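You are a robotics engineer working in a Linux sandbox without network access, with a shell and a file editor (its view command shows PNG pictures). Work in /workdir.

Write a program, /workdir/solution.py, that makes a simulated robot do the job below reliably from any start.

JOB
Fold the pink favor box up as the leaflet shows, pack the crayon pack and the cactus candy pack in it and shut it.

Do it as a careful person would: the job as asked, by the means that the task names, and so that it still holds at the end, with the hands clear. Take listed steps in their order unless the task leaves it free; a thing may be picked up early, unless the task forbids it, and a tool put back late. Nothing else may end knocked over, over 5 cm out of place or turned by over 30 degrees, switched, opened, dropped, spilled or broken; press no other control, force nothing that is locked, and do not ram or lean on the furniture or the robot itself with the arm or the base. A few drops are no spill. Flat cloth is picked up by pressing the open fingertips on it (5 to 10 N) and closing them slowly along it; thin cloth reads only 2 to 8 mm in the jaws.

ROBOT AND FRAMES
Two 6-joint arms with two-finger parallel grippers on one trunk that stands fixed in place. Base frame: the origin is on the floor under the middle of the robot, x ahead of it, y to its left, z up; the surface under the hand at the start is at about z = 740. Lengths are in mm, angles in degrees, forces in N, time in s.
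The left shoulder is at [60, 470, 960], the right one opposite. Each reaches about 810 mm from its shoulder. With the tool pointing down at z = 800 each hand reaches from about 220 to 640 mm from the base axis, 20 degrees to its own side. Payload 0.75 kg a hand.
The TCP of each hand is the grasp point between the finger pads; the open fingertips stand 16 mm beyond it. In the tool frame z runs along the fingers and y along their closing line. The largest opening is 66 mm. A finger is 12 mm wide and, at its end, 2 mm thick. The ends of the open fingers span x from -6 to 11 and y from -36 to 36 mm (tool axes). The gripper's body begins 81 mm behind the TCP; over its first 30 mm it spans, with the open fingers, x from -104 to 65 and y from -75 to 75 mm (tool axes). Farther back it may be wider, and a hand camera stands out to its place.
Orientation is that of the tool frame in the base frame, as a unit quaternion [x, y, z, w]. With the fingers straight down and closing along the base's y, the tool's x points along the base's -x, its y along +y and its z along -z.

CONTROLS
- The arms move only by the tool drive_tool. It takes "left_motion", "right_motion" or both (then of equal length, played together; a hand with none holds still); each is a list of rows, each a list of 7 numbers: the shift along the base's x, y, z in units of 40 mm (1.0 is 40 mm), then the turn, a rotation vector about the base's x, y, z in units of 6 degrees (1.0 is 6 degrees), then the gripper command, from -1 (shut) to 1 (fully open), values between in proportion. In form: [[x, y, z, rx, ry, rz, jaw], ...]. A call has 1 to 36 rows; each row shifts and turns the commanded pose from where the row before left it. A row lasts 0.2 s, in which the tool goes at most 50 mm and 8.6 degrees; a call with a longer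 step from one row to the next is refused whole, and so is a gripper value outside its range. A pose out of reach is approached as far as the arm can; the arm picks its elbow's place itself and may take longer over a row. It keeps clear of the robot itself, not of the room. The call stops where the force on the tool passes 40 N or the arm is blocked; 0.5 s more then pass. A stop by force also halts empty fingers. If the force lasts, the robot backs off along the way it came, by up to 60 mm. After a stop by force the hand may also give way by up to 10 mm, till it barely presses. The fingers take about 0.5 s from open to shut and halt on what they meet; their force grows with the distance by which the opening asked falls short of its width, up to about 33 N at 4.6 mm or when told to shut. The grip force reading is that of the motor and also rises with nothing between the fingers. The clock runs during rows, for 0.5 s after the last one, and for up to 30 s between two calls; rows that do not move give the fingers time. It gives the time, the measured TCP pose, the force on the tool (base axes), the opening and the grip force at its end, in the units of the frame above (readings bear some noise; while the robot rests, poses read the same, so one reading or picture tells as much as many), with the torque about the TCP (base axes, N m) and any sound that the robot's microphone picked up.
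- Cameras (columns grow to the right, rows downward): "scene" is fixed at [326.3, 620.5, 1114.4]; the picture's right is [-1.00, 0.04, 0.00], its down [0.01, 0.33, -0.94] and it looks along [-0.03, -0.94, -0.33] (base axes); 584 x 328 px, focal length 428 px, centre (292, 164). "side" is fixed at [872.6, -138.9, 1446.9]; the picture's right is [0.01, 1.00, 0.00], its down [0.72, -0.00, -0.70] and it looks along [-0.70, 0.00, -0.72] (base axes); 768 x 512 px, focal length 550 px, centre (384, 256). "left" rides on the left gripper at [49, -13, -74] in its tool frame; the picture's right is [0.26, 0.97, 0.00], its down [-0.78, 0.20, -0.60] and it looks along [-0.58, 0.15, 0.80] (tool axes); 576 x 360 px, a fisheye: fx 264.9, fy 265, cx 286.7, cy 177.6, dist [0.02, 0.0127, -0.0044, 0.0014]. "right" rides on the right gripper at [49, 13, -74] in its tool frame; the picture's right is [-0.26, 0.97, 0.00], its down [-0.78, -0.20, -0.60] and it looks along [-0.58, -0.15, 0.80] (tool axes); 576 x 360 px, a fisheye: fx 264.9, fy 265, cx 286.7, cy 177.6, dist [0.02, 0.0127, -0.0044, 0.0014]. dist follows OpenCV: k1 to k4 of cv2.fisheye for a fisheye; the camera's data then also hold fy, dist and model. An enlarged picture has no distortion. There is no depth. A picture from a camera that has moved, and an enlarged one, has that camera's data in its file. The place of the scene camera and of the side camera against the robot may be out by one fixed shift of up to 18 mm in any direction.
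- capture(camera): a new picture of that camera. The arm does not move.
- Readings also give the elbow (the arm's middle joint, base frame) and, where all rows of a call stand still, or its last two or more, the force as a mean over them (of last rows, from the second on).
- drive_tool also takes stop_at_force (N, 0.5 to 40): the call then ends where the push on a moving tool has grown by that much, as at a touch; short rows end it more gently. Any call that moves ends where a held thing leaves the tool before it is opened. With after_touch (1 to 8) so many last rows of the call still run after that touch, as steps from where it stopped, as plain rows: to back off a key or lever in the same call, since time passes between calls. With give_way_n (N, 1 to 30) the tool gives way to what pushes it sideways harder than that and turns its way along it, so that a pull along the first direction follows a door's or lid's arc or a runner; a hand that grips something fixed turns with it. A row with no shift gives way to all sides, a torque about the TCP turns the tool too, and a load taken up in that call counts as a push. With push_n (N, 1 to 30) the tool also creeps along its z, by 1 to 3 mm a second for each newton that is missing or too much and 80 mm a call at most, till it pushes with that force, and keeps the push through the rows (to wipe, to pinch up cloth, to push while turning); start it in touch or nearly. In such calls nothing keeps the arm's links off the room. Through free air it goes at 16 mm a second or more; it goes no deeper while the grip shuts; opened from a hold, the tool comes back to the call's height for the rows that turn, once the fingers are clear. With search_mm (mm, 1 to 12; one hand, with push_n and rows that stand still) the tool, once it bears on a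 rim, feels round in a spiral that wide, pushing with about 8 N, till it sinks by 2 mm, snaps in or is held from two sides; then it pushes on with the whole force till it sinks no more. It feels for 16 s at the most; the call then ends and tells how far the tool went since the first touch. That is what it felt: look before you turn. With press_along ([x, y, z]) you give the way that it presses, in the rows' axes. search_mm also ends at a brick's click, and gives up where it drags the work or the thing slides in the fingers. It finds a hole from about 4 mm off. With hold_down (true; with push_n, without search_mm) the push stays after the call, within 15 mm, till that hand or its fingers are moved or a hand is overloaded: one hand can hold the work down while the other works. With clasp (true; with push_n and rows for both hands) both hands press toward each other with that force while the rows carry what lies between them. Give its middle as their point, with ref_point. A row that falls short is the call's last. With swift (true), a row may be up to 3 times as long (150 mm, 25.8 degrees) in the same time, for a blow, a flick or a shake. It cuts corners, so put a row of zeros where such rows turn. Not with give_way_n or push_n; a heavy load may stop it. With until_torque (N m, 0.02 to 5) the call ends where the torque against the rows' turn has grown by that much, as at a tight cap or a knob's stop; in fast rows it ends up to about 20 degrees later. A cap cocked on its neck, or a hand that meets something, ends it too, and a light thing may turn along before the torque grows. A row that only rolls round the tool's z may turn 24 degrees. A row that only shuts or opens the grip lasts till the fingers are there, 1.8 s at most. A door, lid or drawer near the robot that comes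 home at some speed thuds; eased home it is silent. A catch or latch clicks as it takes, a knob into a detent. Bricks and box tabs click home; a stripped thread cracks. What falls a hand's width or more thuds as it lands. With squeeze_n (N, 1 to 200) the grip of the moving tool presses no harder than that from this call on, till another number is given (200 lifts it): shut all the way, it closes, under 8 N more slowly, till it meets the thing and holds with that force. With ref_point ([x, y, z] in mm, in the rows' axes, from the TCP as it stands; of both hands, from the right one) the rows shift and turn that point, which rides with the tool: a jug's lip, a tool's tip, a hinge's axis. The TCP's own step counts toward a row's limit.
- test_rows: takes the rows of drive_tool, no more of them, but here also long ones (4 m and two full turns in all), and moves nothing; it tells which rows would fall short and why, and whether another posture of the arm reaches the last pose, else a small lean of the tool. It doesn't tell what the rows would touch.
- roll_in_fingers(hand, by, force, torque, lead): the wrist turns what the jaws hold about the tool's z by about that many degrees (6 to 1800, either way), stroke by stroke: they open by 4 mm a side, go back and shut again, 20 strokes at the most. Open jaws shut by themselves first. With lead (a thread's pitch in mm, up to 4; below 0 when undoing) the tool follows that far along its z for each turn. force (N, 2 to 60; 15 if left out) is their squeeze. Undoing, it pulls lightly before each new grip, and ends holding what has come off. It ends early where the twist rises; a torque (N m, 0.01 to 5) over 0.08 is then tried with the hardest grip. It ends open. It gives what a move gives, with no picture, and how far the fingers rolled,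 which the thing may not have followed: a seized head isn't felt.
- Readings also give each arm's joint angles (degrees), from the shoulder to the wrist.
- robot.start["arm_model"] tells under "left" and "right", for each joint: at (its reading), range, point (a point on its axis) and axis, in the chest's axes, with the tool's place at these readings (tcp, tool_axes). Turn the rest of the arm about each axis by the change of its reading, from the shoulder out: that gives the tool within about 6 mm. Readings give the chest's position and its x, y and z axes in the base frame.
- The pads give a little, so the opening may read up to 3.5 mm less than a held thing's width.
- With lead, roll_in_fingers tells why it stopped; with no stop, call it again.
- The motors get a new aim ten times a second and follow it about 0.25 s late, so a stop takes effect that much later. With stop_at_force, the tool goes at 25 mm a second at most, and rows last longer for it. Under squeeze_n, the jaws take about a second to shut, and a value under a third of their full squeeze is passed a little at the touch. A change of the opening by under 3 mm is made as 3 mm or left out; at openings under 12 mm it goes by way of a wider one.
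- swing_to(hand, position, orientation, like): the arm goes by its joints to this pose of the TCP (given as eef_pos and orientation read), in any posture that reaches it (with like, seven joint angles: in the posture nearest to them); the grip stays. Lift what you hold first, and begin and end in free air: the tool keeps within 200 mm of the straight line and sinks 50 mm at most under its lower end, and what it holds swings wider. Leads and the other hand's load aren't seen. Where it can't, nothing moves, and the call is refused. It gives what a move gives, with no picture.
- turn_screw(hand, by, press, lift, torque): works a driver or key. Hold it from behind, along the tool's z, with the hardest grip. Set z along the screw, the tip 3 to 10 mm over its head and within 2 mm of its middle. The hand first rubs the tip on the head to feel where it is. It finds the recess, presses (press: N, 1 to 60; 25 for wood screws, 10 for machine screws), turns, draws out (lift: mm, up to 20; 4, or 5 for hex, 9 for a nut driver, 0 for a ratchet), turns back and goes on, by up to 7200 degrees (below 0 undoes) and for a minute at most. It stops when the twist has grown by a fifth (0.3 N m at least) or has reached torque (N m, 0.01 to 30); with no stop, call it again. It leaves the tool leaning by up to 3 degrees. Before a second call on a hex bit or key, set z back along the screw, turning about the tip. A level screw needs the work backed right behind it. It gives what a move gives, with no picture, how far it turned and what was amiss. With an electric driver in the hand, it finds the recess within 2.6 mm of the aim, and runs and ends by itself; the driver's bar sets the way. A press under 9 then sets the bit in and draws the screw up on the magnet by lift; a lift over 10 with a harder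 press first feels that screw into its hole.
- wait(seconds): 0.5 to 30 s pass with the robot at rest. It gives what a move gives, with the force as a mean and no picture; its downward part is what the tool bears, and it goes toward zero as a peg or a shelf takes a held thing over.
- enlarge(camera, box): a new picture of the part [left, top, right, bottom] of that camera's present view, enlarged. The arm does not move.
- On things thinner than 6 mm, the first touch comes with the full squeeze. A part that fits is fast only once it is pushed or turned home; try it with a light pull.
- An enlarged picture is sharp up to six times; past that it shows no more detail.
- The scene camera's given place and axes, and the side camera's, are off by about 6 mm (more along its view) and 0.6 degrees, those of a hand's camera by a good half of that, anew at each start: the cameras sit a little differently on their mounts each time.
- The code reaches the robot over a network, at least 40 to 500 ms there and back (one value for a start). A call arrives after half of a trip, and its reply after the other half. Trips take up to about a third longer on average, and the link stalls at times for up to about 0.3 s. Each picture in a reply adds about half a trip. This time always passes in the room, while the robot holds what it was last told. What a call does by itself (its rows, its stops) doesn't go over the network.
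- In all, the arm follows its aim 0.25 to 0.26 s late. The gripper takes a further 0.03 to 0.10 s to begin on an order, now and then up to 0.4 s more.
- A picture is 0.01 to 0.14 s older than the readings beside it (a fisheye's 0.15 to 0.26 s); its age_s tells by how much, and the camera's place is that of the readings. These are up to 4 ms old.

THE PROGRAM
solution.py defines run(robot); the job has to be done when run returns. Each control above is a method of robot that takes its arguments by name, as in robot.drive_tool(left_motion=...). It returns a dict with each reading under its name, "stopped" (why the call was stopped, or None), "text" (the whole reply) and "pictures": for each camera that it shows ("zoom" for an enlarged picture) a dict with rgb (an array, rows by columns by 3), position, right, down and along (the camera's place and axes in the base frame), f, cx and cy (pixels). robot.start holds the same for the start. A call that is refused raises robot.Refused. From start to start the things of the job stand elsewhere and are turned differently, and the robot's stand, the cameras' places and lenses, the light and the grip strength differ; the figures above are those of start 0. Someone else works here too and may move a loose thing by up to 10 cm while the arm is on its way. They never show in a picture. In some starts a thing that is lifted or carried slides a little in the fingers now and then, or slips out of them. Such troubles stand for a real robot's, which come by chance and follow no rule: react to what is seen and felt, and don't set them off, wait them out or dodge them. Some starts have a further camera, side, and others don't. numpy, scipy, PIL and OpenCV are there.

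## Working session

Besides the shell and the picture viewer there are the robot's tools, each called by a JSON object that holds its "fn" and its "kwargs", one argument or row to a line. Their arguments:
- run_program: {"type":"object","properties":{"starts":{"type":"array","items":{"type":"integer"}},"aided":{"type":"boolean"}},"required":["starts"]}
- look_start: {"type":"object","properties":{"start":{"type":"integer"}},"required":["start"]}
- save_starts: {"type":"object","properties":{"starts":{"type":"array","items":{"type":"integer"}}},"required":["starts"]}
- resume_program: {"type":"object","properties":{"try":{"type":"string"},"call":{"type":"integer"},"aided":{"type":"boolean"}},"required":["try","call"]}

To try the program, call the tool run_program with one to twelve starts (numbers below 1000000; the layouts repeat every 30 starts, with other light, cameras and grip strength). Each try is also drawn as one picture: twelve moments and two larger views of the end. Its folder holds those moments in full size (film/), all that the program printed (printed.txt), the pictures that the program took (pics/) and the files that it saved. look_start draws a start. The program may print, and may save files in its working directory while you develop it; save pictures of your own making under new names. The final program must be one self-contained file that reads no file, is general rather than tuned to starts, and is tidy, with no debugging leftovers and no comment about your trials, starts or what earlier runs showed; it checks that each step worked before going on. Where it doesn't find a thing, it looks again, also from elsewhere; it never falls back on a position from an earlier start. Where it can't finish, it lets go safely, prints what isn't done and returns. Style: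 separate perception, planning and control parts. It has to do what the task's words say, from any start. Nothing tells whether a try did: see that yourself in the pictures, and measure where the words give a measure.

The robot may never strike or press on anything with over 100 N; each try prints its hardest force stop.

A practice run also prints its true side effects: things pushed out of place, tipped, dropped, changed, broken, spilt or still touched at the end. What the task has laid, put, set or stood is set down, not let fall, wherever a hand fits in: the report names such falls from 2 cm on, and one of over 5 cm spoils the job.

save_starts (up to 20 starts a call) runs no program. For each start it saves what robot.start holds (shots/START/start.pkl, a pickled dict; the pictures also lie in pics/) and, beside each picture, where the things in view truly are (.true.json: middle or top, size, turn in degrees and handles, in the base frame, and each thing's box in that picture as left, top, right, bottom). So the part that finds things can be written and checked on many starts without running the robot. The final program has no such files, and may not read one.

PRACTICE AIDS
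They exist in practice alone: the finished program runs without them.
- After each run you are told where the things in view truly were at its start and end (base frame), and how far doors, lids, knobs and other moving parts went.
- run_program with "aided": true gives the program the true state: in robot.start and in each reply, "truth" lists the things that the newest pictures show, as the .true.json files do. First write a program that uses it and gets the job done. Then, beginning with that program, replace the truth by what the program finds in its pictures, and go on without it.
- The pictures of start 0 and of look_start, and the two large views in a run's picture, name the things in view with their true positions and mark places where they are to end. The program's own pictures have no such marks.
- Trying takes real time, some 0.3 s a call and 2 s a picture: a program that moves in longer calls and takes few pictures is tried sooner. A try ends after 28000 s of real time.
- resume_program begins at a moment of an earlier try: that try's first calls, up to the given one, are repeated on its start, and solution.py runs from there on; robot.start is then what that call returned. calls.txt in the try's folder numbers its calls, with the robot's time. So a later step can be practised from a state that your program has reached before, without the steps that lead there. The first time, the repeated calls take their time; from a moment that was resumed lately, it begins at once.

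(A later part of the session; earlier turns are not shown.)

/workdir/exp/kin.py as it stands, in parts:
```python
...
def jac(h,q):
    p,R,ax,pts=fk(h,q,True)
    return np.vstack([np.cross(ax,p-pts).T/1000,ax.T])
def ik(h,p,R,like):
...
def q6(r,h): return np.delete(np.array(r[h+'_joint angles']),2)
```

View /workdir/tmp/m.png

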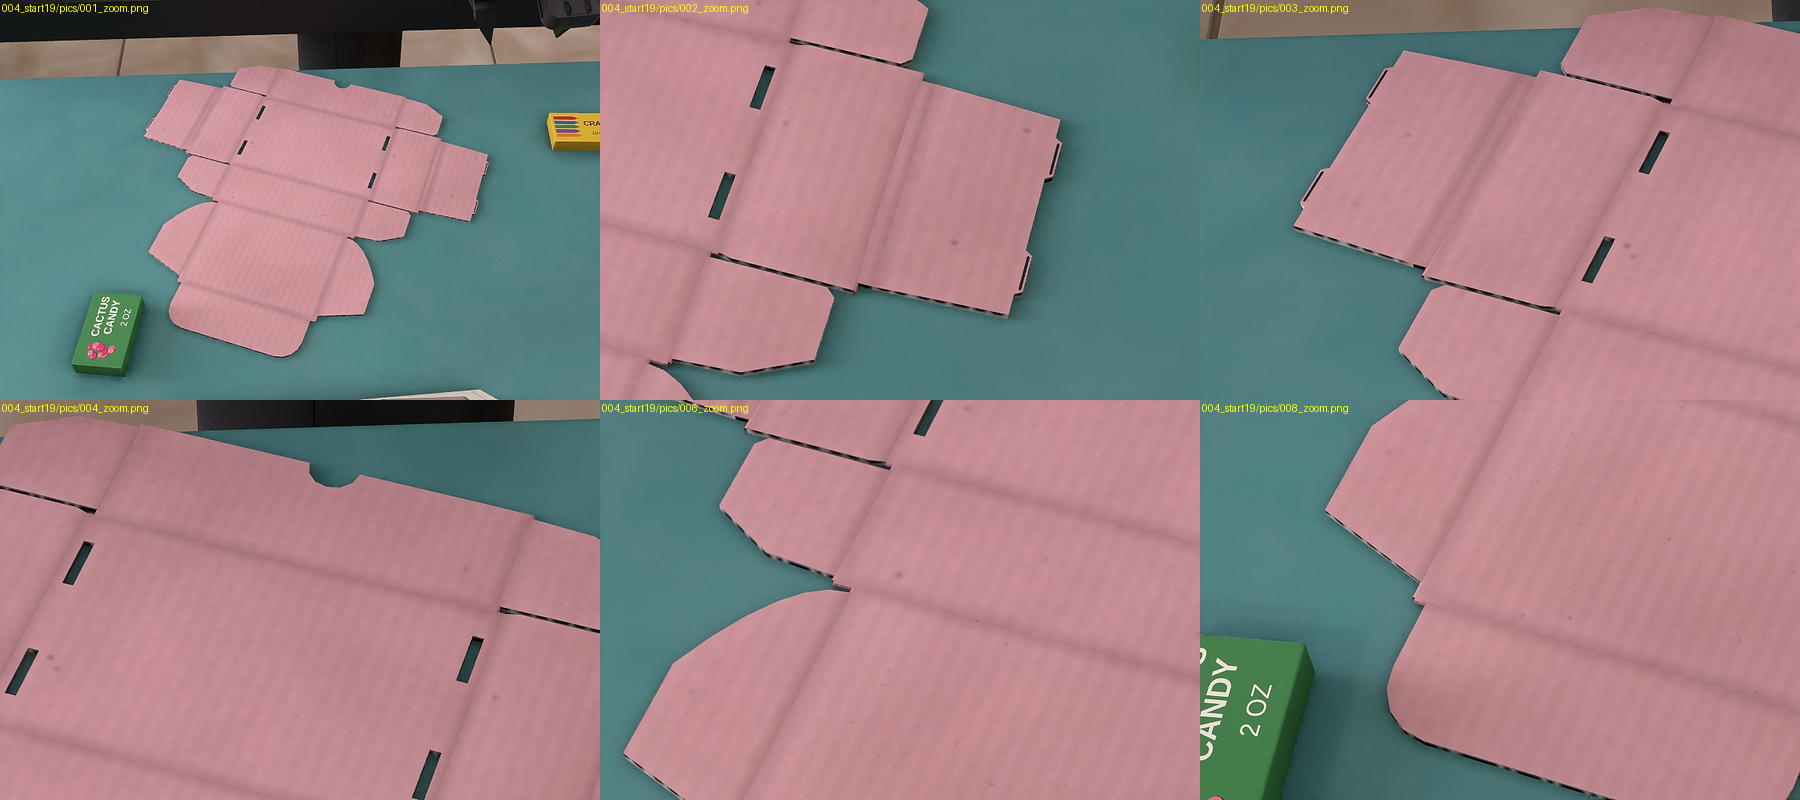

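```bash
cd /workdir; python3 - <<'EOF'
import sys,pickle; sys.path.insert(0,'exp')
from kin import *
np.set_printoptions(precision=2, suppress=True, linewidth=200)
st,log=pickle.load(open('runs/004_start19/log.pkl','rb'))
base=set(st.keys())
for i,e in enumerate(log):
    r=e['r'];h=e['h']
    ex={k:v for k,v in r.items() if k not in base and 'allow' not in k}
    extra=[l for l in r['text'].split('\n') if l.split(':')[0] not in r]
    if ex or extra or r['stopped']: print(i,h,ex,extra,r['stopped'],e['p'],r[h+'_eef_pos'],r[h+'_joint angles'])
# drift for right: regress tau on error for differences
h='right';E=[];TAU=[];FF=[];QQ=[]
for e in log:
    if e['h']!=h: continue
    r=e['r'];q=q6(r,h)
    qr=ik(h,r[h+'_eef_pos'],Rot.from_quat(r[h+'_orientation']).as_matrix(),q); qc=ik(h,e['p'],e['R'],q)
    E.append(qc-qr);TAU.append(jac(h,q).T@np.r_[r[h+'_contact_force'],r[h+'_torque']])
    print(r['time_s'],np.round(q),qc-q,r[h+'_contact_force'],r[h+'_torque'],np.round(np.array(r[h+'_eef_pos'])-e['p'],1))
EOF
```

```text
0 left {'left hand out of reach, approached as far as the arm can': 'row 13 (row 13: joint 2 at its end (1 is at the shoulder); short by 10.0 mm and 4.0 degrees)'} [] None [362.44 -36.14 817.15] [367.8, 10.1, 852.2] [52.0, 68.5, 0.0, 16.2, 12.3, 109.0, -25.6]
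1 left {'left_mean force': [14.79, -17.9, -3.07], 'right_mean force': [6.24, 1.65, 0.71]} [] None [382.   -21.93 806.59] [383.3, 24.9, 821.5] [49.8, 64.2, 0.0, 30.7, 11.9, 98.6, -30.8]
2 left {'left_mean force': [14.76, -17.25, -3.42], 'right_mean force': [5.59, 2.15, 0.71]} [] None [363.4  -23.68 796.62] [367.6, 25.0, 812.0] [51.0, 58.3, 0.0, 44.1, 12.0, 89.5, -31.8]
3 left {'left_mean force': [8.89, -10.2, -4.71], 'right_mean force': [5.78, 1.91, 0.27]} [] None [365.45 -18.47 795.98] [369.4, 29.5, 811.4] [51.4, 58.2, 0.0, 44.1, 9.4, 90.1, -30.3]
4 left {'left_mean force': [9.86, -8.84, -1.03], 'right_mean force': [5.41, 1.56, 0.13]} [] None [359.85 -16.77 960.58] [366.2, 24.4, 980.5] [40.5, 22.9, 0.0, 88.4, 57.4, 56.2, -35.1]
5 left {'left_mean force': [10.24, -7.79, -1.27], 'right_mean force': [4.83, 1.25, 0.28]} [] None [344.7  -19.91 958.19] [353.0, 23.0, 978.8] [42.1, 21.3, 0.0, 90.8, 56.5, 54.2, -33.1]
6 left {'left_mean force': [9.65, -7.92, -0.92], 'right_mean force': [4.33, 0.95, 0.31]} [] None [339.47 -20.95 964.46] [348.1, 22.2, 985.9] [44.3, 18.4, 0.0, 92.0, 51.0, 50.1, -26.8]
7 left {'left_mean force': [9.24, -9.23, -0.67], 'right_mean force': [4.28, 1.56, -0.49]} [] None [346.2  -17.04 965.79] [352.8, 23.9, 987.2] [43.8, 18.4, 0.0, 92.2, 51.9, 49.7, -23.6]
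8 left {'left_mean force': [-8.44, 9.84, -3.21], 'right_mean force': [3.5, 1.06, -0.32]} [] None [296.08  59.55 929.06] [301.7, 103.0, 968.3] [51.1, 25.1, 0.0, 73.9, 12.3, 92.9, 93.6]
9 left {'left_mean force': [8.96, -11.43, 0.89], 'right_mean force': [3.52, 1.1, -0.48]} [] None [276.76  65.48 935.51] [285.4, 108.0, 963.0] [53.3, 23.6, 0.0, 77.3, 10.4, 92.1, 95.0]
10 left {'left_mean force': [-1.49, 2.66, -4.83], 'right_mean force': [3.33, 1.14, -0.54]} [] None [273.26  56.12 949.43] [280.8, 100.4, 976.5] [54.1, 23.5, 0.0, 74.8, 10.9, 94.0, 95.6]
11 left {'left_mean force': [8.17, -11.33, 1.71], 'right_mean force': [3.32, 0.69, -0.07]} [] None [281.18  62.72 952.59] [287.7, 103.0, 979.4] [52.0, 21.2, 0.0, 77.8, 13.6, 90.2, 93.5]
12 left {'left_mean force': [-4.27, 2.78, 1.1], 'right_mean force': [2.52, 0.82, -0.33]} [] None [338.85  80.28 885.98] [343.5, 123.1, 926.7] [40.4, 18.2, 0.0, 94.9, 26.3, 64.8, -67.1]
13 left {'left_mean force': [5.41, -4.27, 0.09], 'right_mean force': [2.93, 0.72, -0.62]} [] None [328.92  94.31 886.72] [337.0, 137.2, 920.2] [40.6, 18.2, 0.0, 95.4, 23.1, 67.6, -65.5]
14 left {'left_mean force': [-4.24, 4.28, 1.21], 'right_mean force': [2.78, 0.71, -0.79]} [] None [325.9   85.58 876.5 ] [330.8, 129.8, 914.6] [42.1, 18.8, 0.0, 95.4, 22.7, 66.8, -61.5]
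15 left {'left_mean force': [0.83, -0.08, 0.46], 'right_mean force': [2.64, 0.67, -0.63]} [] None [322.13  94.02 875.06] [328.8, 136.2, 912.0] [42.8, 18.8, 0.0, 95.4, 19.6, 67.8, -60.7]
16 left {'left_mean force': [8.8, -6.18, -0.39], 'right_mean force': [2.21, 0.36, -0.52]} [] None [303.85  83.35 944.49] [310.0, 125.6, 975.0] [41.4, 2.0, 0.0, 111.6, 37.6, 49.5, 39.3]
17 left {'left_mean force': [4.78, -4.92, 0.27], 'right_mean force': [1.77, 0.3, -0.25]} [] None [311.39  98.19 942.03] [317.9, 139.4, 978.1] [37.1, 2.0, 0.0, 112.2, 42.5, 53.0, 31.0]
18 left {'left_mean force': [6.25, -3.45, 1.06], 'right_mean force': [2.27, 0.68, -0.48]} [] None [305.69 103.16 924.02] [312.7, 146.1, 959.1] [37.4, 2.0, 0.0, 115.7, 42.8, 49.9, 29.0]
19 left {'left_mean force': [5.06, -5.25, -0.09], 'right_mean force': [2.04, 0.24, -0.45]} [] None [305.31 104.17 927.5 ] [311.4, 145.4, 962.1] [36.6, 2.0, 0.0, 116.0, 45.6, 50.9, 29.1]
20 left {'left_mean force': [-5.65, 9.01, -2.85], 'right_mean force': [2.16, 0.59, -0.77]} [] None [327.32  -8.85 955.91] [334.8, 35.9, 992.5] [55.1, 17.8, 0.0, 81.5, 7.5, 60.7, 71.9]
21 left {'left_mean force': [-2.21, 4.62, 1.11], 'right_mean force': [1.98, 0.36, -0.43]} [] None [325.29 -20.39 934.57] [331.9, 23.6, 972.4] [56.5, 20.4, 0.0, 81.3, 6.7, 58.3, 70.7]
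22 left {'left_mean force': [-2.65, 5.42, -2.0], 'right_mean force': [1.8, 0.52, -0.27]} [] None [316.95 -18.24 937.44] [322.4, 25.5, 969.7] [58.2, 20.4, 0.0, 81.3, 3.7, 60.3, 75.3]
23 left {'left_mean force': [-6.8, 10.03, -2.93], 'right_mean force': [1.64, 0.33, -0.48]} [] None [323.96 -12.49 925.61] [327.0, 30.9, 962.4] [57.9, 21.5, 0.0, 80.6, 2.4, 61.9, 76.1]
24 left {'left hand out of reach, approached as far as the arm can': 'row 5 (row 5: the arm is stretched; short by 14.0 mm and 6.0 degrees)'} [] None [395.2  -74.68 934.41] [376.0, -14.2, 965.9] [52.6, 57.3, 0.0, 15.4, 12.8, 105.3, 95.7]
25 left {'left_mean force': [12.39, -15.99, 1.98], 'right_mean force': [1.69, 0.43, -0.4]} [] None [383.14 -58.48 930.07] [367.6, 1.4, 947.6] [52.8, 45.2, 0.0, 42.1, 11.2, 91.3, 92.2]
26 left {'left_mean force': [-11.48, 16.09, -4.82], 'right_mean force': [1.6, 0.28, -0.68]} [] None [383.05 -70.36 932.48] [365.2, -8.1, 964.7] [53.9, 45.7, 0.0, 37.7, 10.0, 93.1, 89.0]
27 left {'left_mean force': [-12.91, 16.49, -4.58], 'right_mean force': [1.96, 1.18, -0.37]} [] None [385.61 -71.85 929.83] [366.9, -11.1, 961.8] [53.1, 49.9, 0.0, 30.7, 12.8, 97.8, 88.7]
28 left {'left_mean force': [8.45, -12.42, 1.52], 'right_mean force': [1.5, 0.58, 0.01]} [] None [347.28 -23.47 960.24] [330.5, 36.1, 979.9] [53.6, 21.5, 0.0, 77.7, 12.4, 67.0, -39.0]
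29 left {'left_mean force': [2.88, -4.12, -2.69], 'right_mean force': [1.33, 0.42, -0.49]} [] None [361.03 -17.91 969.44] [342.5, 42.7, 984.9] [53.0, 20.8, 0.0, 77.7, 9.8, 66.5, -37.4]
30 left {'left_mean force': [9.14, -10.91, 2.05], 'right_mean force': [1.36, 0.35, -0.26]} [] None [345.55 -19.83 967.8 ] [332.0, 40.6, 988.0] [53.5, 18.7, 0.0, 80.9, 11.9, 63.6, -37.6]
31 left {'left_mean force': [-2.24, 3.9, -4.46], 'right_mean force': [0.98, 0.19, -0.31]} [] None [343.37 -17.23 965.42] [327.3, 45.2, 990.1] [53.8, 18.7, 0.0, 80.0, 11.1, 66.5, -37.6]
32 left {'left_mean force': [-0.48, -0.1, 2.04], 'right_mean force': [1.45, 0.53, -0.19]} [] None [296.67  84.93 896.71] [281.1, 145.1, 936.0] [47.2, 19.6, 0.0, 90.4, 17.1, 85.3, -56.5]
33 left {'left_mean force': [3.0, -3.06, 1.29], 'right_mean force': [1.0, 0.18, -0.03]} [] None [277.43  76.15 889.62] [262.1, 138.6, 924.5] [50.4, 19.6, 0.0, 92.6, 16.3, 83.4, -54.5]
34 left {'left_mean force': [8.0, -8.98, -0.45], 'right_mean force': [0.9, 0.33, 0.1]} [] None [264.59  81.98 896.07] [249.7, 144.9, 923.5] [51.2, 18.3, 0.0, 95.0, 16.4, 83.3, -56.2]
35 left {'left_mean force': [5.02, -5.89, -3.22], 'right_mean force': [1.04, 0.53, -0.76]} [] None [262.23  88.87 896.75] [245.9, 151.3, 924.4] [52.5, 18.0, 0.0, 95.1, 13.5, 84.8, -52.1]
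36 left {'left_mean force': [0.22, -0.64, 3.72], 'right_mean force': [0.69, 0.21, 0.09]} [] None [377.91  73.61 830.11] [359.5, 134.9, 868.4] [47.9, 21.7, 0.0, 98.3, 0.9, 53.4, -40.9]
37 left {'left_mean force': [-7.02, 8.62, 0.01], 'right_mean force': [1.0, 0.48, 0.19]} [] None [376.75  43.36 820.38] [358.9, 107.5, 856.2] [51.3, 26.5, 0.0, 92.9, -2.5, 54.5, -32.6]
38 left {'left_mean force': [0.47, -1.61, 3.73], 'right_mean force': [0.78, 0.4, -0.15]} [] None [384.77  42.14 816.6 ] [367.3, 102.0, 856.4] [50.8, 26.6, 0.0, 93.0, -1.9, 51.5, -36.7]
39 left {'left_mean force': [5.41, -7.76, -1.51], 'right_mean force': [0.59, 0.38, -0.14]} [] None [390.79  50.09 810.32] [370.6, 111.4, 835.4] [49.8, 26.6, 0.0, 98.1, -2.5, 43.8, -39.0]
40 left {'left_mean force': [8.84, -8.39, -1.34], 'right_mean force': [0.73, 0.11, -0.04]} [] None [343.75  56.3  901.43] [325.6, 115.9, 927.5] [41.7, 16.1, 0.0, 98.7, 30.0, 61.9, 58.1]
41 left {'left_mean force': [-8.24, 6.72, -1.26], 'right_mean force': [0.73, 0.1, -0.26]} [] None [370.16  59.29 895.7 ] [351.0, 119.3, 933.0] [40.7, 19.4, 0.0, 91.3, 24.5, 67.3, 59.5]
42 left {'left_mean force': [-7.98, 5.3, -2.22], 'right_mean force': [0.77, 0.54, 0.25]} [] None [371.78  58.98 904.23] [352.5, 119.0, 938.0] [39.7, 19.4, 0.0, 90.9, 26.8, 68.3, 59.6]
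43 left {'left_mean force': [-8.22, 7.8, -2.0], 'right_mean force': [0.7, 0.26, -0.1]} [] None [368.44  59.79 900.07] [350.7, 120.7, 936.6] [41.3, 19.7, 0.0, 89.5, 22.1, 69.7, 63.2]
44 left {'left_mean force': [1.42, -0.91, 3.79], 'right_mean force': [0.92, 0.42, 0.04]} [] None [299.51 -12.82 811.05] [284.4, 48.4, 852.6] [51.1, 23.5, 0.0, 106.6, 46.9, 38.3, 36.0]
45 left {'left_mean force': [-0.05, 0.52, -6.34], 'right_mean force': [0.84, 0.43, -0.1]} [] None [278.27 -25.23 852.38] [260.6, 39.9, 874.6] [55.2, 20.9, 0.0, 103.9, 36.7, 42.7, 48.0]
46 left {'left_mean force': [6.5, -8.84, -2.8], 'right_mean force': [0.52, 0.01, -0.29]} [] None [270.46 -25.4  852.66] [254.7, 37.2, 879.1] [57.1, 18.4, 0.0, 107.4, 36.9, 36.6, 49.5]
47 left {'left_mean force': [6.09, -8.22, -3.37], 'right_mean force': [0.82, 0.43, -0.11]} [] None [272.72 -27.28 851.56] [256.7, 35.0, 877.6] [58.9, 17.5, 0.0, 109.5, 33.9, 30.4, 50.2]
48 left {'left_mean force': [-4.55, 8.69, -0.78], 'right_mean force': [0.96, 0.36, -0.09]} [] None [294.85  -1.05 875.28] [277.7, 63.6, 911.8] [59.3, 17.4, 0.0, 96.7, 7.2, 54.5, 80.8]
49 left {'left_mean force': [0.18, -1.31, 3.83], 'right_mean force': [0.69, 0.3, -0.19]} [] None [304.45  10.26 860.9 ] [285.1, 69.5, 901.7] [58.3, 18.1, 0.0, 97.5, 6.7, 53.4, 80.1]
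50 left {'left_mean force': [0.72, -2.77, -1.58], 'right_mean force': [0.81, 0.23, -0.11]} [] None [294.36  16.93 870.52] [275.1, 78.4, 899.9] [58.2, 18.1, 0.0, 97.5, 8.0, 57.1, 72.1]
51 left {'left_mean force': [3.97, -7.92, 0.21], 'right_mean force': [0.36, 0.32, 0.16]} [] None [295.66  16.8  869.79] [276.7, 77.6, 898.4] [57.9, 18.1, 0.0, 98.0, 8.8, 56.0, 72.1]
52 left {'left_mean force': [-7.66, 8.16, -1.83], 'right_mean force': [0.55, 0.39, -0.33]} [] None [319.61 -49.6  940.44] [300.2, 11.9, 975.9] [51.4, 19.5, 0.0, 86.8, 35.4, 57.7, -56.5]
53 left {'left_mean force': [-1.21, 2.82, 1.82], 'right_mean force': [0.52, 0.02, 0.09]} [] None [307.55 -53.94 926.64] [292.0, 7.7, 966.1] [52.5, 20.7, 0.0, 86.8, 35.3, 57.7, -56.5]
54 left {'left_mean force': [4.51, -5.28, 0.4], 'right_mean force': [0.45, 0.35, -0.32]} [] None [298.73 -51.53 934.3 ] [285.2, 8.7, 963.5] [52.8, 20.7, 0.0, 87.3, 35.8, 58.5, -56.7]
55 left {'left_mean force': [5.41, -7.12, 1.32], 'right_mean force': [0.85, -0.01, -0.26]} [] None [299.07 -52.99 935.77] [281.2, 6.0, 963.9] [52.3, 20.7, 0.0, 88.4, 39.8, 58.1, -60.1]
56 right {'left_mean force': [-0.52, -1.03, -3.15], 'right_mean force': [-7.28, -5.75, 0.31]} [] None [ 371.56 -163.85  907.91] [368.2, -168.8, 911.4] [37.0, 7.9, 0.0, 114.4, 26.7, 38.2, 13.6]
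57 right {'left_mean force': [-0.65, -0.84, -3.14], 'right_mean force': [8.89, 5.7, -2.18]} [] None [ 355.97 -160.31  929.85] [357.0, -162.6, 926.3] [39.2, 5.1, 0.0, 115.0, 24.1, 38.3, 20.7]
58 right {'left_mean force': [-0.56, -0.85, -2.41], 'right_mean force': [9.15, 6.66, -0.54]} [] None [ 354.44 -160.47  943.37] [353.8, -161.9, 939.7] [39.3, 2.9, 0.0, 115.7, 25.0, 38.2, 15.9]
59 right {'left_mean force': [-0.39, -1.02, -2.0], 'right_mean force': [7.86, 6.96, -1.94]} [] None [ 352.47 -164.87  950.75] [351.2, -164.5, 946.5] [39.3, 1.5, 0.0, 116.1, 24.7, 38.6, 15.9]
60 right {'left_mean force': [0.08, -0.78, -1.36], 'right_mean force': [-9.29, -11.89, -3.21]} [] None [355.6  -74.49 957.33] [356.0, -76.1, 959.6] [51.7, 33.4, 0.0, 60.4, 3.3, 92.5, 23.3]
61 right {'left_mean force': [0.52, -0.56, -1.04], 'right_mean force': [10.7, 13.7, 1.38]} [] None [343.32 -89.02 959.18] [344.0, -87.6, 946.2] [52.9, 31.6, 0.0, 66.2, 1.2, 90.6, 22.7]
62 right {'left_mean force': [0.3, -0.28, -1.23], 'right_mean force': [9.88, 13.51, 1.48]} [] None [346.23 -92.18 965.05] [344.9, -89.8, 953.2] [52.8, 28.3, 0.0, 70.1, 0.9, 86.3, 23.2]
63 right {'left_mean force': [0.48, -0.52, -1.17], 'right_mean force': [9.26, 12.68, 1.5]} [] None [350.95 -88.59 966.19] [349.6, -86.7, 954.9] [52.7, 26.7, 0.0, 72.3, 0.6, 82.2, 25.8]
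64 right {'left_mean force': [0.18, -0.82, -0.66], 'right_mean force': [1.54, 1.78, 3.36]} [] None [ 386.43 -170.79  914.69] [385.7, -169.6, 921.4] [23.2, 21.9, 0.0, 100.4, 52.2, 69.8, -5.7]
65 right {'left_mean force': [0.55, -0.47, -0.68], 'right_mean force': [10.86, 4.1, -3.03]} [] None [ 371.36 -165.28  926.61] [371.7, -167.0, 919.8] [24.4, 20.6, 0.0, 102.7, 52.1, 69.0, -3.1]
66 right {'left_mean force': [0.53, -0.52, -0.67], 'right_mean force': [-0.92, -0.61, -6.11]} [] None [ 375.61 -164.57  939.37] [373.2, -167.8, 928.8] [24.9, 20.4, 0.0, 100.0, 48.8, 71.3, 1.4]
67 right {'left_mean force': [0.43, -0.12, -0.48], 'right_mean force': [9.27, 4.52, -1.47]} [] None [ 373.81 -161.65  932.17] [372.1, -162.1, 927.9] [24.7, 20.4, 0.0, 101.7, 52.6, 69.9, -6.3]
68 right {'left_mean force': [0.49, -0.13, -0.48], 'right_mean force': [0.41, 0.54, -3.57]} [] None [ 404.   -184.3   927.74] [398.4, -185.0, 921.2] [21.4, 20.3, 0.0, 101.8, 50.8, 66.9, -30.7]
69 right {'left_mean force': [1.09, -0.55, -0.16], 'right_mean force': [10.09, 3.96, -3.76]} [] None [ 399.18 -228.81  916.34] [396.6, -227.6, 909.8] [15.7, 19.0, 0.0, 106.5, 50.2, 68.2, -38.7]
70 right {'left_mean force': [0.44, -0.21, -0.54], 'right_mean force': [-9.29, -1.33, 0.77]} [] None [ 407.3  -229.99  904.42] [401.1, -230.9, 907.2] [14.1, 20.7, 0.0, 106.2, 52.7, 69.7, -41.5]
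71 right {'left_mean force': [0.67, 0.08, -0.68], 'right_mean force': [-10.55, -1.46, 1.02]} [] None [ 417.84 -231.73  898.73] [411.6, -232.7, 901.3] [13.4, 22.8, 0.0, 104.3, 52.9, 70.0, -39.9]
72 right {'left_mean force': [0.73, -0.18, -0.23], 'right_mean force': [-2.39, -3.48, -3.78]} [] None [369.49 -75.23 956.78] [366.2, -80.2, 947.2] [40.4, 22.4, 0.0, 86.3, 32.9, 64.6, -70.3]
73 right {'left_mean force': [0.62, -0.07, -0.25], 'right_mean force': [-8.14, -7.92, -2.29]} [] None [346.99 -54.87 955.82] [344.9, -58.1, 956.0] [44.1, 22.5, 0.0, 84.5, 32.5, 65.5, -68.0]
74 right {'left_mean force': [0.73, -0.36, -0.12], 'right_mean force': [-7.74, -8.38, -0.87]} [] None [353.15 -38.87 964.47] [352.5, -44.0, 965.9] [44.4, 23.8, 0.0, 81.0, 33.3, 65.5, -67.9]
75 right {'left_mean force': [0.78, -0.12, 0.01], 'right_mean force': [-9.69, -8.84, -2.17]} [] None [355.96 -38.96 965.97] [352.7, -41.9, 967.8] [43.9, 24.3, 0.0, 80.3, 35.0, 66.4, -68.4]
76 right {'left_mean force': [0.46, -0.06, 0.05], 'right_mean force': [0.14, 0.65, 2.33]} [] None [ 380.66 -145.14  839.74] [379.2, -144.2, 847.7] [43.7, 33.2, 0.0, 83.1, 4.5, 71.6, -50.5]
77 right {'left_mean force': [0.56, -0.42, -0.05], 'right_mean force': [9.06, 8.47, -3.7]} [] None [ 361.2  -174.21  824.  ] [356.2, -177.6, 816.0] [41.4, 31.5, 0.0, 94.0, 7.5, 65.3, -55.5]
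78 right {'left_mean force': [0.53, -0.02, -0.05], 'right_mean force': [9.1, 7.98, -3.87]} [] None [ 354.78 -175.26  821.62] [351.0, -179.9, 814.4] [43.2, 28.7, 0.0, 98.6, 4.1, 59.7, -50.2]
79 right {'left_mean force': [0.55, -0.08, -0.11], 'right_mean force': [9.18, 7.8, -3.87]} [] None [ 353.83 -167.67  822.42] [350.7, -172.7, 815.4] [43.2, 28.1, 0.0, 99.5, 5.9, 57.2, -50.6]
80 right {'left_mean force': [0.0, -0.03, -0.21], 'right_mean force': [-1.44, -0.57, -6.34]} [] None [ 360.87 -142.62  862.05] [353.2, -147.6, 850.0] [41.8, 27.5, 0.0, 93.6, 14.4, 64.1, -27.9]
81 right {'left_mean force': [0.62, 0.11, 0.1], 'right_mean force': [9.15, 8.1, -2.18]} [] None [ 353.57 -141.21  851.47] [350.5, -145.2, 845.8] [43.4, 27.3, 0.0, 94.4, 11.9, 62.3, -24.1]
82 right {'left_mean force': [0.39, -0.14, 0.03], 'right_mean force': [-7.91, -6.46, 0.7]} [] None [ 364.41 -141.19  845.14] [358.4, -144.8, 849.8] [42.6, 27.3, 0.0, 93.5, 12.1, 62.2, -24.0]
83 right {'left_mean force': [0.05, 0.08, -0.34], 'right_mean force': [7.79, 6.96, -1.11]} [] None [ 370.13 -150.64  844.07] [364.3, -152.4, 838.9] [41.6, 27.3, 0.0, 95.8, 12.1, 58.5, -26.2]
84 right {'left_mean force': [0.36, -0.18, 0.28], 'right_mean force': [1.77, 1.7, 3.15]} [] None [ 385.93 -152.9   848.28] [384.4, -153.7, 855.1] [26.5, 24.5, 0.0, 111.5, 65.4, 49.5, -109.9]
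85 right {'left_mean force': [0.07, -0.44, 0.07], 'right_mean force': [-3.54, -2.28, -3.37]} [] None [ 385.78 -146.28  859.1 ] [379.5, -151.7, 853.1] [27.6, 24.5, 0.0, 110.9, 62.3, 49.5, -105.5]
86 right {'left_mean force': [0.37, 0.02, 0.19], 'right_mean force': [-5.8, -2.57, -1.87]} [] None [ 381.43 -147.35  869.48] [375.4, -150.9, 867.0] [27.6, 24.4, 0.0, 106.9, 56.0, 55.8, -99.2]
87 right {'left_mean force': [0.33, 0.11, -0.27], 'right_mean force': [10.01, 4.47, -4.11]} [] None [ 372.86 -148.05  871.2 ] [369.6, -151.2, 864.9] [28.6, 23.4, 0.0, 108.1, 54.7, 53.9, -97.8]
88 right {'left_mean force': [0.2, 0.13, 0.52], 'right_mean force': [-0.35, -0.68, -6.15]} [] None [ 309.35 -174.59  941.26] [306.1, -179.5, 934.7] [43.1, 9.5, 0.0, 103.4, 13.6, 69.5, -21.2]
89 right {'left_mean force': [0.34, 0.14, 0.01], 'right_mean force': [-7.55, -5.85, -1.37]} [] None [ 318.75 -169.05  936.3 ] [313.9, -173.1, 941.0] [41.1, 9.5, 0.0, 102.7, 17.9, 68.7, -25.3]
90 right {'left_mean force': [-0.06, -0.16, -0.27], 'right_mean force': [1.47, 0.13, 4.11]} [] None [ 306.13 -166.07  927.15] [305.7, -167.0, 937.1] [44.1, 9.8, 0.0, 102.6, 14.7, 68.2, -21.4]
91 right {'left_mean force': [0.31, 0.14, -0.04], 'right_mean force': [-7.3, -7.45, -2.2]} [] None [ 312.54 -164.66  931.18] [309.2, -168.1, 936.0] [44.5, 11.5, 0.0, 100.2, 12.4, 71.0, -19.4]
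92 right {'left_mean force': [0.37, -0.11, -0.17], 'right_mean force': [-7.13, -11.31, 0.0]} [] None [306.4  -67.47 829.29] [304.8, -71.5, 833.5] [56.5, 37.2, 0.0, 79.0, 4.7, 72.7, 60.4]
93 right {'left_mean force': [0.26, -0.2, -0.29], 'right_mean force': [-6.79, -11.73, 0.89]} [] None [287.65 -64.84 824.48] [285.4, -69.2, 827.3] [58.7, 39.1, 0.0, 77.4, 4.5, 76.4, 63.7]
94 right {'left_mean force': [0.23, -0.15, 0.13], 'right_mean force': [8.1, 11.76, -3.26]} [] None [280.83 -67.85 825.59] [278.5, -74.6, 814.3] [58.8, 38.4, 0.0, 81.4, 5.3, 72.4, 62.4]
95 right {'left_mean force': [0.17, 0.31, 0.03], 'right_mean force': [-5.13, -7.62, -1.26]} [] None [287.7  -65.19 830.93] [283.1, -70.1, 828.8] [58.3, 38.3, 0.0, 78.5, 6.2, 75.7, 61.6]
96 right {'left_mean force': [0.37, 0.39, 0.58], 'right_mean force': [5.71, 6.67, -2.38]} [] None [296.05 -96.92 950.13] [294.4, -96.4, 939.9] [45.5, 21.0, 0.0, 89.2, 29.2, 76.2, -4.8]
97 right {'left_mean force': [0.4, -0.1, -0.12], 'right_mean force': [-1.09, 0.16, -6.22]} [] None [ 297.21 -107.26  970.11] [293.1, -107.7, 957.4] [45.3, 19.5, 0.0, 87.6, 26.9, 80.9, -3.0]
98 right {'left_mean force': [0.04, -0.1, -0.2], 'right_mean force': [8.88, 9.94, 0.44]} [] None [ 296.38 -113.68  963.17] [294.7, -113.3, 955.9] [45.0, 17.9, 0.0, 89.9, 26.2, 78.7, -5.3]
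99 right {'left_mean force': [0.42, 0.01, -0.21], 'right_mean force': [4.2, 3.82, -3.19]} [] None [ 288.76 -116.45  963.35] [289.0, -117.6, 955.4] [45.4, 17.9, 0.0, 89.9, 25.4, 80.4, -3.6]
100 right {'left_mean force': [0.2, 0.04, 0.27], 'right_mean force': [2.13, 0.88, 4.16]} [] None [ 300.28 -114.58  904.54] [300.5, -116.2, 912.8] [46.8, 18.5, 0.0, 96.1, 21.3, 67.5, 31.9]
101 right {'left_mean force': [-0.03, 0.06, -0.04], 'right_mean force': [-7.32, -9.31, -1.04]} [] None [296.81 -80.42 908.71] [295.2, -84.6, 912.5] [49.6, 22.2, 0.0, 90.6, 22.4, 68.5, 33.4]
102 right {'left_mean force': [0.27, 0.1, 0.18], 'right_mean force': [8.23, 9.03, -0.71]} [] None [286.06 -83.86 910.8 ] [285.0, -86.1, 902.6] [50.6, 22.0, 0.0, 92.9, 22.5, 66.9, 35.4]
103 right {'left_mean force': [0.06, 0.01, 0.03], 'right_mean force': [-6.79, -8.36, -1.12]} [] None [284.77 -87.74 898.69] [283.4, -90.7, 902.5] [50.6, 22.2, 0.0, 92.4, 21.5, 68.8, 33.8]
104 right {'left_mean force': [0.16, 0.21, 0.01], 'right_mean force': [1.62, 1.9, 3.74]} [] None [ 312.7  -170.6   828.57] [311.8, -170.2, 835.9] [41.6, 25.5, 0.0, 101.6, 18.4, 64.6, -6.2]
105 right {'left_mean force': [0.18, -0.13, -0.23], 'right_mean force': [8.12, 7.13, -3.88]} [] None [ 313.17 -197.03  823.77] [309.2, -199.5, 818.9] [39.2, 23.9, 0.0, 108.3, 17.7, 59.2, -9.7]
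106 right {'left_mean force': [0.27, 0.01, 0.02], 'right_mean force': [-8.08, -5.56, 0.73]} [] None [ 323.09 -194.14  827.95] [318.9, -196.7, 832.8] [37.1, 24.1, 0.0, 105.4, 20.2, 63.3, -12.9]
107 right {'left_mean force': [0.07, -0.07, 0.03], 'right_mean force': [-3.69, -2.57, 3.07]} [] None [ 329.23 -194.46  825.21] [325.7, -196.2, 831.8] [36.5, 24.1, 0.0, 105.3, 20.6, 61.9, -13.3]
108 right {'left_mean force': [-0.01, -0.65, -0.39], 'right_mean force': [-7.62, -7.5, 2.0]} [] None [ 379.76 -122.82  830.48] [375.0, -127.8, 833.8] [42.4, 28.3, 0.0, 95.6, 15.0, 51.2, 26.7]
109 right {'left_mean force': [0.49, 0.05, -0.1], 'right_mean force': [8.12, 8.24, -3.77]} [] None [ 371.94 -130.95  850.94] [367.0, -132.1, 842.3] [41.9, 27.1, 0.0, 96.0, 16.5, 54.2, 26.7]
110 right {'left_mean force': [0.46, -0.36, -0.14], 'right_mean force': [9.28, 8.72, -3.13]} [] None [ 377.93 -136.44  845.53] [371.8, -139.5, 837.4] [40.6, 27.0, 0.0, 97.5, 17.5, 52.4, 23.0]
111 right {'left_mean force': [0.05, 0.46, -0.02], 'right_mean force': [4.54, 4.27, -0.76]} [] None [ 389.88 -144.87  841.77] [385.4, -146.7, 839.1] [37.9, 26.9, 0.0, 97.7, 20.7, 51.4, 15.5]
113.3 [ 37.   8. 114.  27.  38.  14.] [ 0.24  1.15 -0.77  0.19 -0.55 -0.18] [-7.1, -6.7, 0.6] [-0.13, 0.15, 0.14] [-3.4 -5.   3.5]
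114.8 [ 39.   5. 115.  24.  38.  21.] [ 0.64 -0.56  0.16 -0.9  -0.56  1.09] [9.3, 6.3, -3.3] [0.14, -0.09, -0.05] [ 1.  -2.3 -3.5]
116.0 [ 39.   3. 116.  25.  38.  16.] [ 0.19 -0.51  0.12  0.06 -0.6  -0.26] [8.5, 6.1, -1.4] [-0.13, 0.15, 0.05] [-0.6 -1.4 -3.7]
117.2 [ 39.   2. 116.  25.  39.  16.] [-0.01 -0.68  0.17 -0.38 -0.3  -0.31] [5.7, 6.5, -3.7] [0.17, -0.13, -0.12] [-1.3  0.4 -4.2]
119.6 [52. 33. 60.  3. 92. 23.] [ 0.54  0.34 -0.22 -0.86 -0.05 -0.11] [-10.2, -13.8, -3.8] [0.26, -0.08, -0.04] [ 0.4 -1.6  2.3]
121.0 [53. 32. 66.  1. 91. 23.] [ 0.31 -2.26  1.06 -0.83 -0.72 -0.04] [11.1, 13.8, 1.8] [-0.14, 0.18, -0.02] [  0.7   1.4 -13. ]
122.2 [53. 28. 70.  1. 86. 23.] [-0.09 -1.99  0.83 -0.57 -0.57  0.15] [9.5, 13.5, 1.7] [-0.21, 0.13, -0.02] [ -1.3   2.4 -11.9]
123.4 [53. 27. 72.  1. 82. 26.] [-0.07 -1.57  0.28 -0.52 -0.11  0.45] [9.6, 11.6, 0.9] [-0.15, 0.22, 0.0] [ -1.3   1.9 -11.3]
126.2 [ 23.  22. 100.  52.  70.  -6.] [-0.18  1.23 -0.52 -0.44  0.56 -0.38] [0.7, 1.5, 3.1] [-0.13, -0.21, -0.09] [-0.7  1.2  6.7]
127.6 [ 24.  21. 103.  52.  69.  -3.] [ 0.48 -1.23  0.08 -0.58 -0.54 -0.19] [10.5, 5.0, -2.2] [0.11, 0.17, 0.13] [ 0.3 -1.7 -6.8]
128.8 [ 25.  20. 100.  49.  71.   1.] [ 0.39 -0.97 -1.05 -0.56  0.29 -0.04] [-1.1, -0.4, -6.4] [0.07, -0.15, -0.22] [ -2.4  -3.2 -10.6]
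130.1 [ 25.  20. 102.  53.  70.  -6.] [ 0.18 -0.64 -0.23 -0.47 -0.31 -0.34] [10.1, 4.1, -1.5] [-0.06, 0.17, 0.14] [-1.7 -0.5 -4.3]
132.1 [ 21.  20. 102.  51.  67. -31.] [ 0.07 -0.82 -0.61 -0.71 -0.87 -0.35] [2.1, 1.2, -2.8] [0.07, 0.25, 0.1] [-5.6 -0.7 -6.5]
133.7 [ 16.  19. 106.  50.  68. -39.] [-0.   -1.1  -0.15 -0.8  -0.35 -0.46] [11.2, 3.5, -3.3] [-0.01, -0.16, -0.24] [-2.6  1.2 -6.5]
134.9 [ 14.  21. 106.  53.  70. -42.] [ 0.02  0.84 -1.09 -0.27 -0.42 -0.33] [-9.5, -2.1, 0.5] [-0.18, -0.18, -0.1] [-6.2 -0.9  2.8]
136.2 [ 13.  23. 104.  53.  70. -40.] [ 0.01  0.99 -1.45 -0.42 -0.04  0.44] [-10.6, -2.0, 1.0] [-0.15, -0.19, -0.05] [-6.2 -1.   2.6]
139.5 [ 40.  22.  86.  33.  65. -70.] [ 0.63 -1.31  0.27 -0.56 -2.21  0.04] [-2.7, -3.8, -3.2] [0.03, 0.22, 0.08] [-3.3 -5.  -9.6]
141.2 [ 44.  22.  84.  32.  66. -68.] [ 0.47 -0.24  0.22 -0.76 -1.66  0.47] [-7.2, -8.5, -2.5] [0.1, -0.16, -0.12] [-2.1 -3.2  0.2]
142.4 [ 44.  24.  81.  33.  66. -68.] [ 0.63 -0.22  0.64 -0.23 -2.32 -0.17] [-7.4, -8.4, 0.1] [-0.16, 0.14, 0.14] [-0.6 -5.1  1.4]
143.6 [ 44.  24.  80.  35.  66. -68.] [ 0.26 -0.02  0.43 -0.14 -1.93 -0.2 ] [-9.6, -9.5, -2.9] [0.01, -0.26, -0.16] [-3.3 -2.9  1.8]
146.0 [ 44.  33.  83.   4.  72. -50.] [ 0.26  0.57  0.66 -1.05 -1.51  0.94] [0.3, 1.5, 2.7] [0.2, -0.09, -0.02] [-1.5  0.9  8. ]
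147.6 [ 41.  32.  94.   8.  65. -56.] [ 0.27 -1.65  0.57 -0.86 -1.7   0.79] [8.6, 8.7, -3.4] [-0.15, 0.03, 0.03] [-5.  -3.4 -8. ]
148.8 [ 43.  29.  99.   4.  60. -50.] [ 0.61 -1.43  0.66 -1.18 -1.86  1.16] [10.2, 7.5, -3.8] [-0.13, 0.21, 0.0] [-3.8 -4.6 -7.2]
150.1 [ 43.  28. 100.   6.  57. -51.] [ 0.73 -1.57  0.86 -1.04 -2.19  0.88] [8.9, 8.3, -3.4] [-0.2, 0.18, 0.06] [-3.1 -5.  -7. ]
152.2 [ 42.  28.  94.  14.  64. -28.] [ 0.19 -1.52 -0.42 -0.73 -1.21  0.92] [-1.0, -0.5, -5.0] [0.09, -0.3, -0.02] [ -7.7  -5.  -12. ]
153.6 [ 43.  27.  94.  12.  62. -24.] [ 0.54 -0.96  0.12 -1.   -1.3   0.86] [9.3, 7.3, -1.4] [-0.06, 0.23, 0.03] [-3.1 -4.  -5.7]
154.9 [ 43.  27.  94.  12.  62. -24.] [ 0.16  0.9  -0.75 -0.62 -1.15  0.64] [-8.3, -6.6, 1.1] [-0.11, -0.02, 0.06] [-6.  -3.6  4.7]
156.1 [ 42.  27.  96.  12.  58. -26.] [ 0.13 -0.9   0.23 -1.1  -1.51  0.63] [7.1, 7.8, -2.2] [-0.07, 0.24, 0.0] [-5.8 -1.8 -5.2]
158.7 [  26.   24.  112.   65.   50. -110.] [ 0.28  0.66  0.44  1.21 -1.48 -1.17] [1.5, 1.5, 4.3] [-0.15, -0.17, -0.11] [-1.5 -0.8  6.8]
160.1 [  28.   24.  111.   62.   50. -106.] [ 0.57 -0.79 -0.24  0.96 -1.95 -1.  ] [-3.0, -1.5, -3.4] [0.06, 0.0, -0.08] [-6.3 -5.4 -6. ]
161.3 [ 28.  24. 107.  56.  56. -99.] [ 0.31 -0.25 -0.43  0.19 -1.56 -0.3 ] [-6.3, -2.6, -3.0] [0.02, -0.14, -0.22] [-6.  -3.6 -2.5]
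162.5 [ 29.  23. 108.  55.  54. -98.] [ 0.6  -1.49  0.77  0.41 -2.28 -0.58] [9.7, 4.7, -4.5] [0.11, 0.18, 0.1] [-3.3 -3.1 -6.3]
165.1 [ 43.  10. 103.  14.  70. -21.] [ 0.65 -0.95 -0.23 -0.84 -1.25  0.44] [0.2, -0.8, -6.1] [0.21, -0.14, -0.04] [-3.3 -4.9 -6.6]
166.5 [ 41.  10. 103.  18.  69. -25.] [ 0.42  0.68 -0.1  -0.85 -1.88  0.64] [-7.6, -6.3, -0.3] [-0.2, 0.12, 0.06] [-4.8 -4.   4.7]
167.7 [ 44.  10. 103.  15.  68. -21.] [ 0.45  0.84  0.72 -0.83 -1.57  0.53] [1.5, 1.2, 4.5] [-0.13, 0.21, 0.03] [-0.4 -0.9 10. ]
169.0 [ 44.  12. 100.  12.  71. -19.] [ 0.42  0.74 -0.25 -0.73 -1.17  0.21] [-9.1, -7.2, -2.8] [0.2, -0.13, -0.06] [-3.3 -3.4  4.8]
172.2 [56. 37. 79.  5. 73. 60.] [ 0.2   1.4  -1.67 -0.2   0.71  0.22] [-6.8, -11.7, 0.1] [0.23, -0.11, -0.01] [-1.6 -4.   4.2]
173.6 [59. 39. 77.  4. 76. 64.] [ 0.06  1.39 -2.01  0.06  1.08  0.03] [-7.3, -12.7, 1.9] [0.23, -0.07, -0.01] [-2.3 -4.4  2.8]
174.8 [59. 38. 81.  5. 72. 62.] [ 0.03 -0.92 -0.93  0.48  0.4  -0.52] [9.0, 12.9, -4.3] [-0.23, 0.06, 0.05] [ -2.3  -6.7 -11.3]
176.3 [58. 38. 78.  6. 76. 62.] [-0.31  0.88 -2.05  0.14  1.12 -0.33] [-6.3, -9.5, -1.7] [0.12, -0.26, -0.03] [-4.6 -4.9 -2.1]
179.3 [46. 21. 89. 29. 76. -5.] [ 0.03 -1.53  0.03 -0.56 -0.1  -0.31] [6.5, 7.0, -1.9] [0.06, -0.23, -0.06] [ -1.6   0.5 -10.2]
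180.7 [45. 20. 88. 27. 81. -3.] [-0.01 -1.41 -0.79 -0.86  0.12  0.11] [-0.9, -0.1, -6.1] [0.22, -0.13, -0.08] [ -4.1  -0.4 -12.7]
181.9 [45. 18. 90. 26. 79. -5.] [ 0.17 -1.33  0.23 -0.88 -0.67 -0.32] [9.1, 9.0, 0.5] [-0.12, 0.21, 0.06] [-1.7  0.4 -7.3]
183.2 [45. 18. 90. 25. 80. -4.] [ 0.58 -1.15 -0.17 -1.05 -0.16  0.2 ] [4.1, 4.0, -3.0] [0.18, -0.11, -0.09] [ 0.2 -1.1 -7.9]
185.6 [47. 18. 96. 21. 68. 32.] [ 0.27  1.09 -0.1  -0.22 -0.48  0.13] [2.5, -0.1, 3.4] [-0.1, 0.22, 0.05] [ 0.2 -1.6  8.3]
187.2 [50. 22. 91. 22. 68. 33.] [ 0.21  1.04 -1.   -0.11  0.09 -0.09] [-7.4, -9.8, -1.2] [0.1, -0.24, -0.03] [-1.6 -4.2  3.8]
188.5 [51. 22. 93. 22. 67. 35.] [ 0.13 -1.02 -0.18 -0.27 -0.15 -0.34] [9.2, 10.9, -1.2] [-0.08, 0.22, 0.13] [-1.1 -2.2 -8.2]
189.7 [51. 22. 92. 22. 69. 34.] [ 0.28  1.03 -0.95 -0.51  0.2  -0.55] [-6.6, -8.7, -1.4] [0.19, -0.13, -0.11] [-1.4 -3.   3.8]
191.9 [ 42.  26. 102.  18.  65.  -6.] [ 0.36  0.92 -0.09 -0.98 -0.75  0.39] [2.0, 1.7, 2.9] [0.04, 0.06, -0.05] [-0.9  0.4  7.3]
193.5 [ 39.  24. 108.  18.  59. -10.] [ 0.36 -1.06  0.14 -0.86 -0.98  0.35] [9.1, 7.5, -3.3] [-0.07, 0.27, -0.02] [-4.  -2.5 -4.9]
194.7 [ 37.  24. 105.  20.  63. -13.] [ 0.26  0.92 -0.79 -0.56 -0.68  0.1 ] [-9.1, -6.3, 1.1] [0.02, -0.25, -0.04] [-4.2 -2.6  4.9]
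195.9 [ 36.  24. 105.  21.  62. -13.] [ 0.32  0.99 -0.4  -0.74 -1.1   0.5 ] [-4.6, -2.5, 3.0] [-0.16, 0.19, 0.08] [-3.5 -1.7  6.6]
198.1 [42. 28. 96. 15. 51. 27.] [ 0.31  1.38 -1.81 -0.87  0.48  0.81] [-7.5, -7.6, 1.5] [-0.01, 0.14, 0.0] [-4.8 -5.   3.3]
199.6 [42. 27. 96. 16. 54. 27.] [-0.19 -0.85 -0.49 -0.21  0.18 -0.07] [8.5, 9.1, -3.8] [0.09, -0.31, 0.01] [-4.9 -1.1 -8.6]
200.8 [41. 27. 98. 18. 52. 23.] [-0.05 -0.71 -0.7  -0.25 -0.24 -0.25] [9.1, 8.2, -3.4] [-0.19, 0.12, 0.09] [-6.1 -3.1 -8.1]
202.0 [38. 27. 98. 21. 51. 16.] [ 0.01  0.06 -0.76 -0.55  0.04  0.23] [4.6, 2.6, -1.6] [-0.08, -0.06, 0.06] [-4.5 -1.8 -2.7]
```

```bash
cd /workdir
cat > tmp/rect.py <<'EOF'
import json,cv2,numpy as np,glob
a=np.radians(-20.5);c=np.array([346,-62.])
S=4
U,V=np.meshgrid(np.arange(-130,290,1/S),np.arange(-220,220,1/S))
X=c[0]+np.cos(a)*U-np.sin(a)*V;Y=c[1]+np.sin(a)*U+np.cos(a)*V
P=np.dstack([X,Y,np.full_like(X,743)])
out=np.zeros(X.shape+(3,),np.uint8)
for f in sorted(glob.glob('runs/004_start19/pics/*_zoom.png')):
    k=json.load(open(f[:-3]+'json'));im=cv2.imread(f)
    d=P-k['position'];z=d@k['along'];x=k['cx']+k['f']*(d@k['right'])/z-.5;y=k['cy']+k['f']*(d@k['down'])/z-.5
    m=(x>1)&(y>1)&(x<im.shape[1]-2)&(y<im.shape[0]-2)
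    out[m]=cv2.remap(im,x.astype('f4'),y.astype('f4'),cv2.INTER_CUBIC)[m]
cv2.imwrite('tmp/rect.png',out)
g=out[...,2].astype(int)-out[...,1]
m=(g>10).astype('u1')
cs,hi=cv2.findContours(m,cv2.RETR_CCOMP,cv2.CHAIN_APPROX_NONE)
for cc in cs:
    if cv2.contourArea(cc)>400:
        if cv2.contourArea(cc)<5000: r=cv2.minAreaRect(cc); print('slot',np.round(np.array(r[0])/S+[-130,-220],2),np.round(np.array(r[1])/S,1))
        else: print([tuple(np.round(p,1).tolist()) for p in cv2.approxPolyDP(cc,3,True)[:,0]/S+[-130,-220]])
cv2.imwrite('tmp/m.png',cv2.resize(out,None,fx=.6,fy=.6,interpolation=cv2.INTER_AREA))
EOF
python3 tmp/rect.py
```

```text
slot [255.02 189.63] [ 2.9 64.1]
[(-130.0, -220.0), (-130.0, -73.8), (-125.2, -72.0), (-123.0, -78.5), (-121.8, -78.5), (-121.5, -21.5), (-116.0, -19.5), (-112.0, -15.5), (-110.8, -11.2), (-111.8, -5.0), (-115.8, -0.8), (-121.2, 1.0), (-120.8, 75.0), (-118.8, 76.5), (-117.2, 101.8), (-103.2, 126.8), (-73.0, 126.8), (-69.5, 123.2), (-69.5, 76.0), (-67.0, 76.5), (-68.8, 86.2), (-68.8, 120.8), (-67.8, 133.0), (-63.5, 134.8), (-60.5, 192.2), (-51.0, 192.5), (-48.2, 195.5), (-30.8, 195.5), (-26.8, 192.5), (8.0, 192.5), (10.8, 195.5), (28.2, 195.5), (30.5, 192.8), (40.5, 192.2), (43.8, 134.2), (48.8, 133.5), (47.5, 132.0), (47.5, 83.5), (46.2, 79.2), (48.0, 75.8), (49.0, 76.2), (48.8, 123.0), (54.5, 127.0), (82.0, 127.0), (83.5, 126.0), (96.5, 102.5), (98.5, 76.2), (102.2, 74.5), (102.8, 68.0), (104.5, 74.5), (108.2, 81.8), (115.8, 90.5), (134.5, 104.5), (147.8, 111.8), (186.8, 112.5), (203.2, 68.0), (210.2, 67.8), (211.8, 62.0), (239.8, 61.5), (244.5, 60.5), (252.2, 55.0), (256.5, 48.5), (258.2, 40.2), (258.0, -61.8), (256.5, -69.2), (251.5, -76.8), (243.8, -81.8), (236.0, -83.2), (211.5, -83.0), (211.0, -86.5), (209.5, -88.2), (203.5, -88.5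), (186.5, -133.5), (157.0, -133.8), (148.5, -133.5), (122.8, -118.0), (113.8, -110.0), (107.5, -102.2), (104.0, -95.2), (102.5, -88.0), (101.8, -94.5), (98.2, -96.8), (96.2, -122.8), (81.8, -147.8), (52.2, -147.8), (47.8, -144.0), (47.8, -96.0), (46.0, -100.2), (47.0, -104.2), (46.8, -152.5), (48.0, -153.2), (42.8, -155.0), (39.5, -212.8), (38.0, -213.8), (30.2, -213.5), (27.0, -216.5), (9.2, -216.5), (6.8, -213.5), (-29.0, -213.5), (-33.0, -216.5), (-50.0, -216.2), (-52.5, -213.2), (-62.0, -212.8), (-64.8, -154.2), (-68.8, -153.5), (-69.5, -142.5), (-69.2, -104.2), (-67.2, -99.0), (-67.5, -96.2), (-69.2, -95.8), (-70.2, -143.2), (-75.0, -147.5), (-97.2, -148.0), (-71.0, -220.0)]
slot [-39.88  71.5 ] [23.2  4.5]
slot [19.12 71.38] [23.2  4.8]
slot [-40.38 -91.75] [23.2  4.5]
slot [ 18.62 -92.  ] [23.2  4.5]
```

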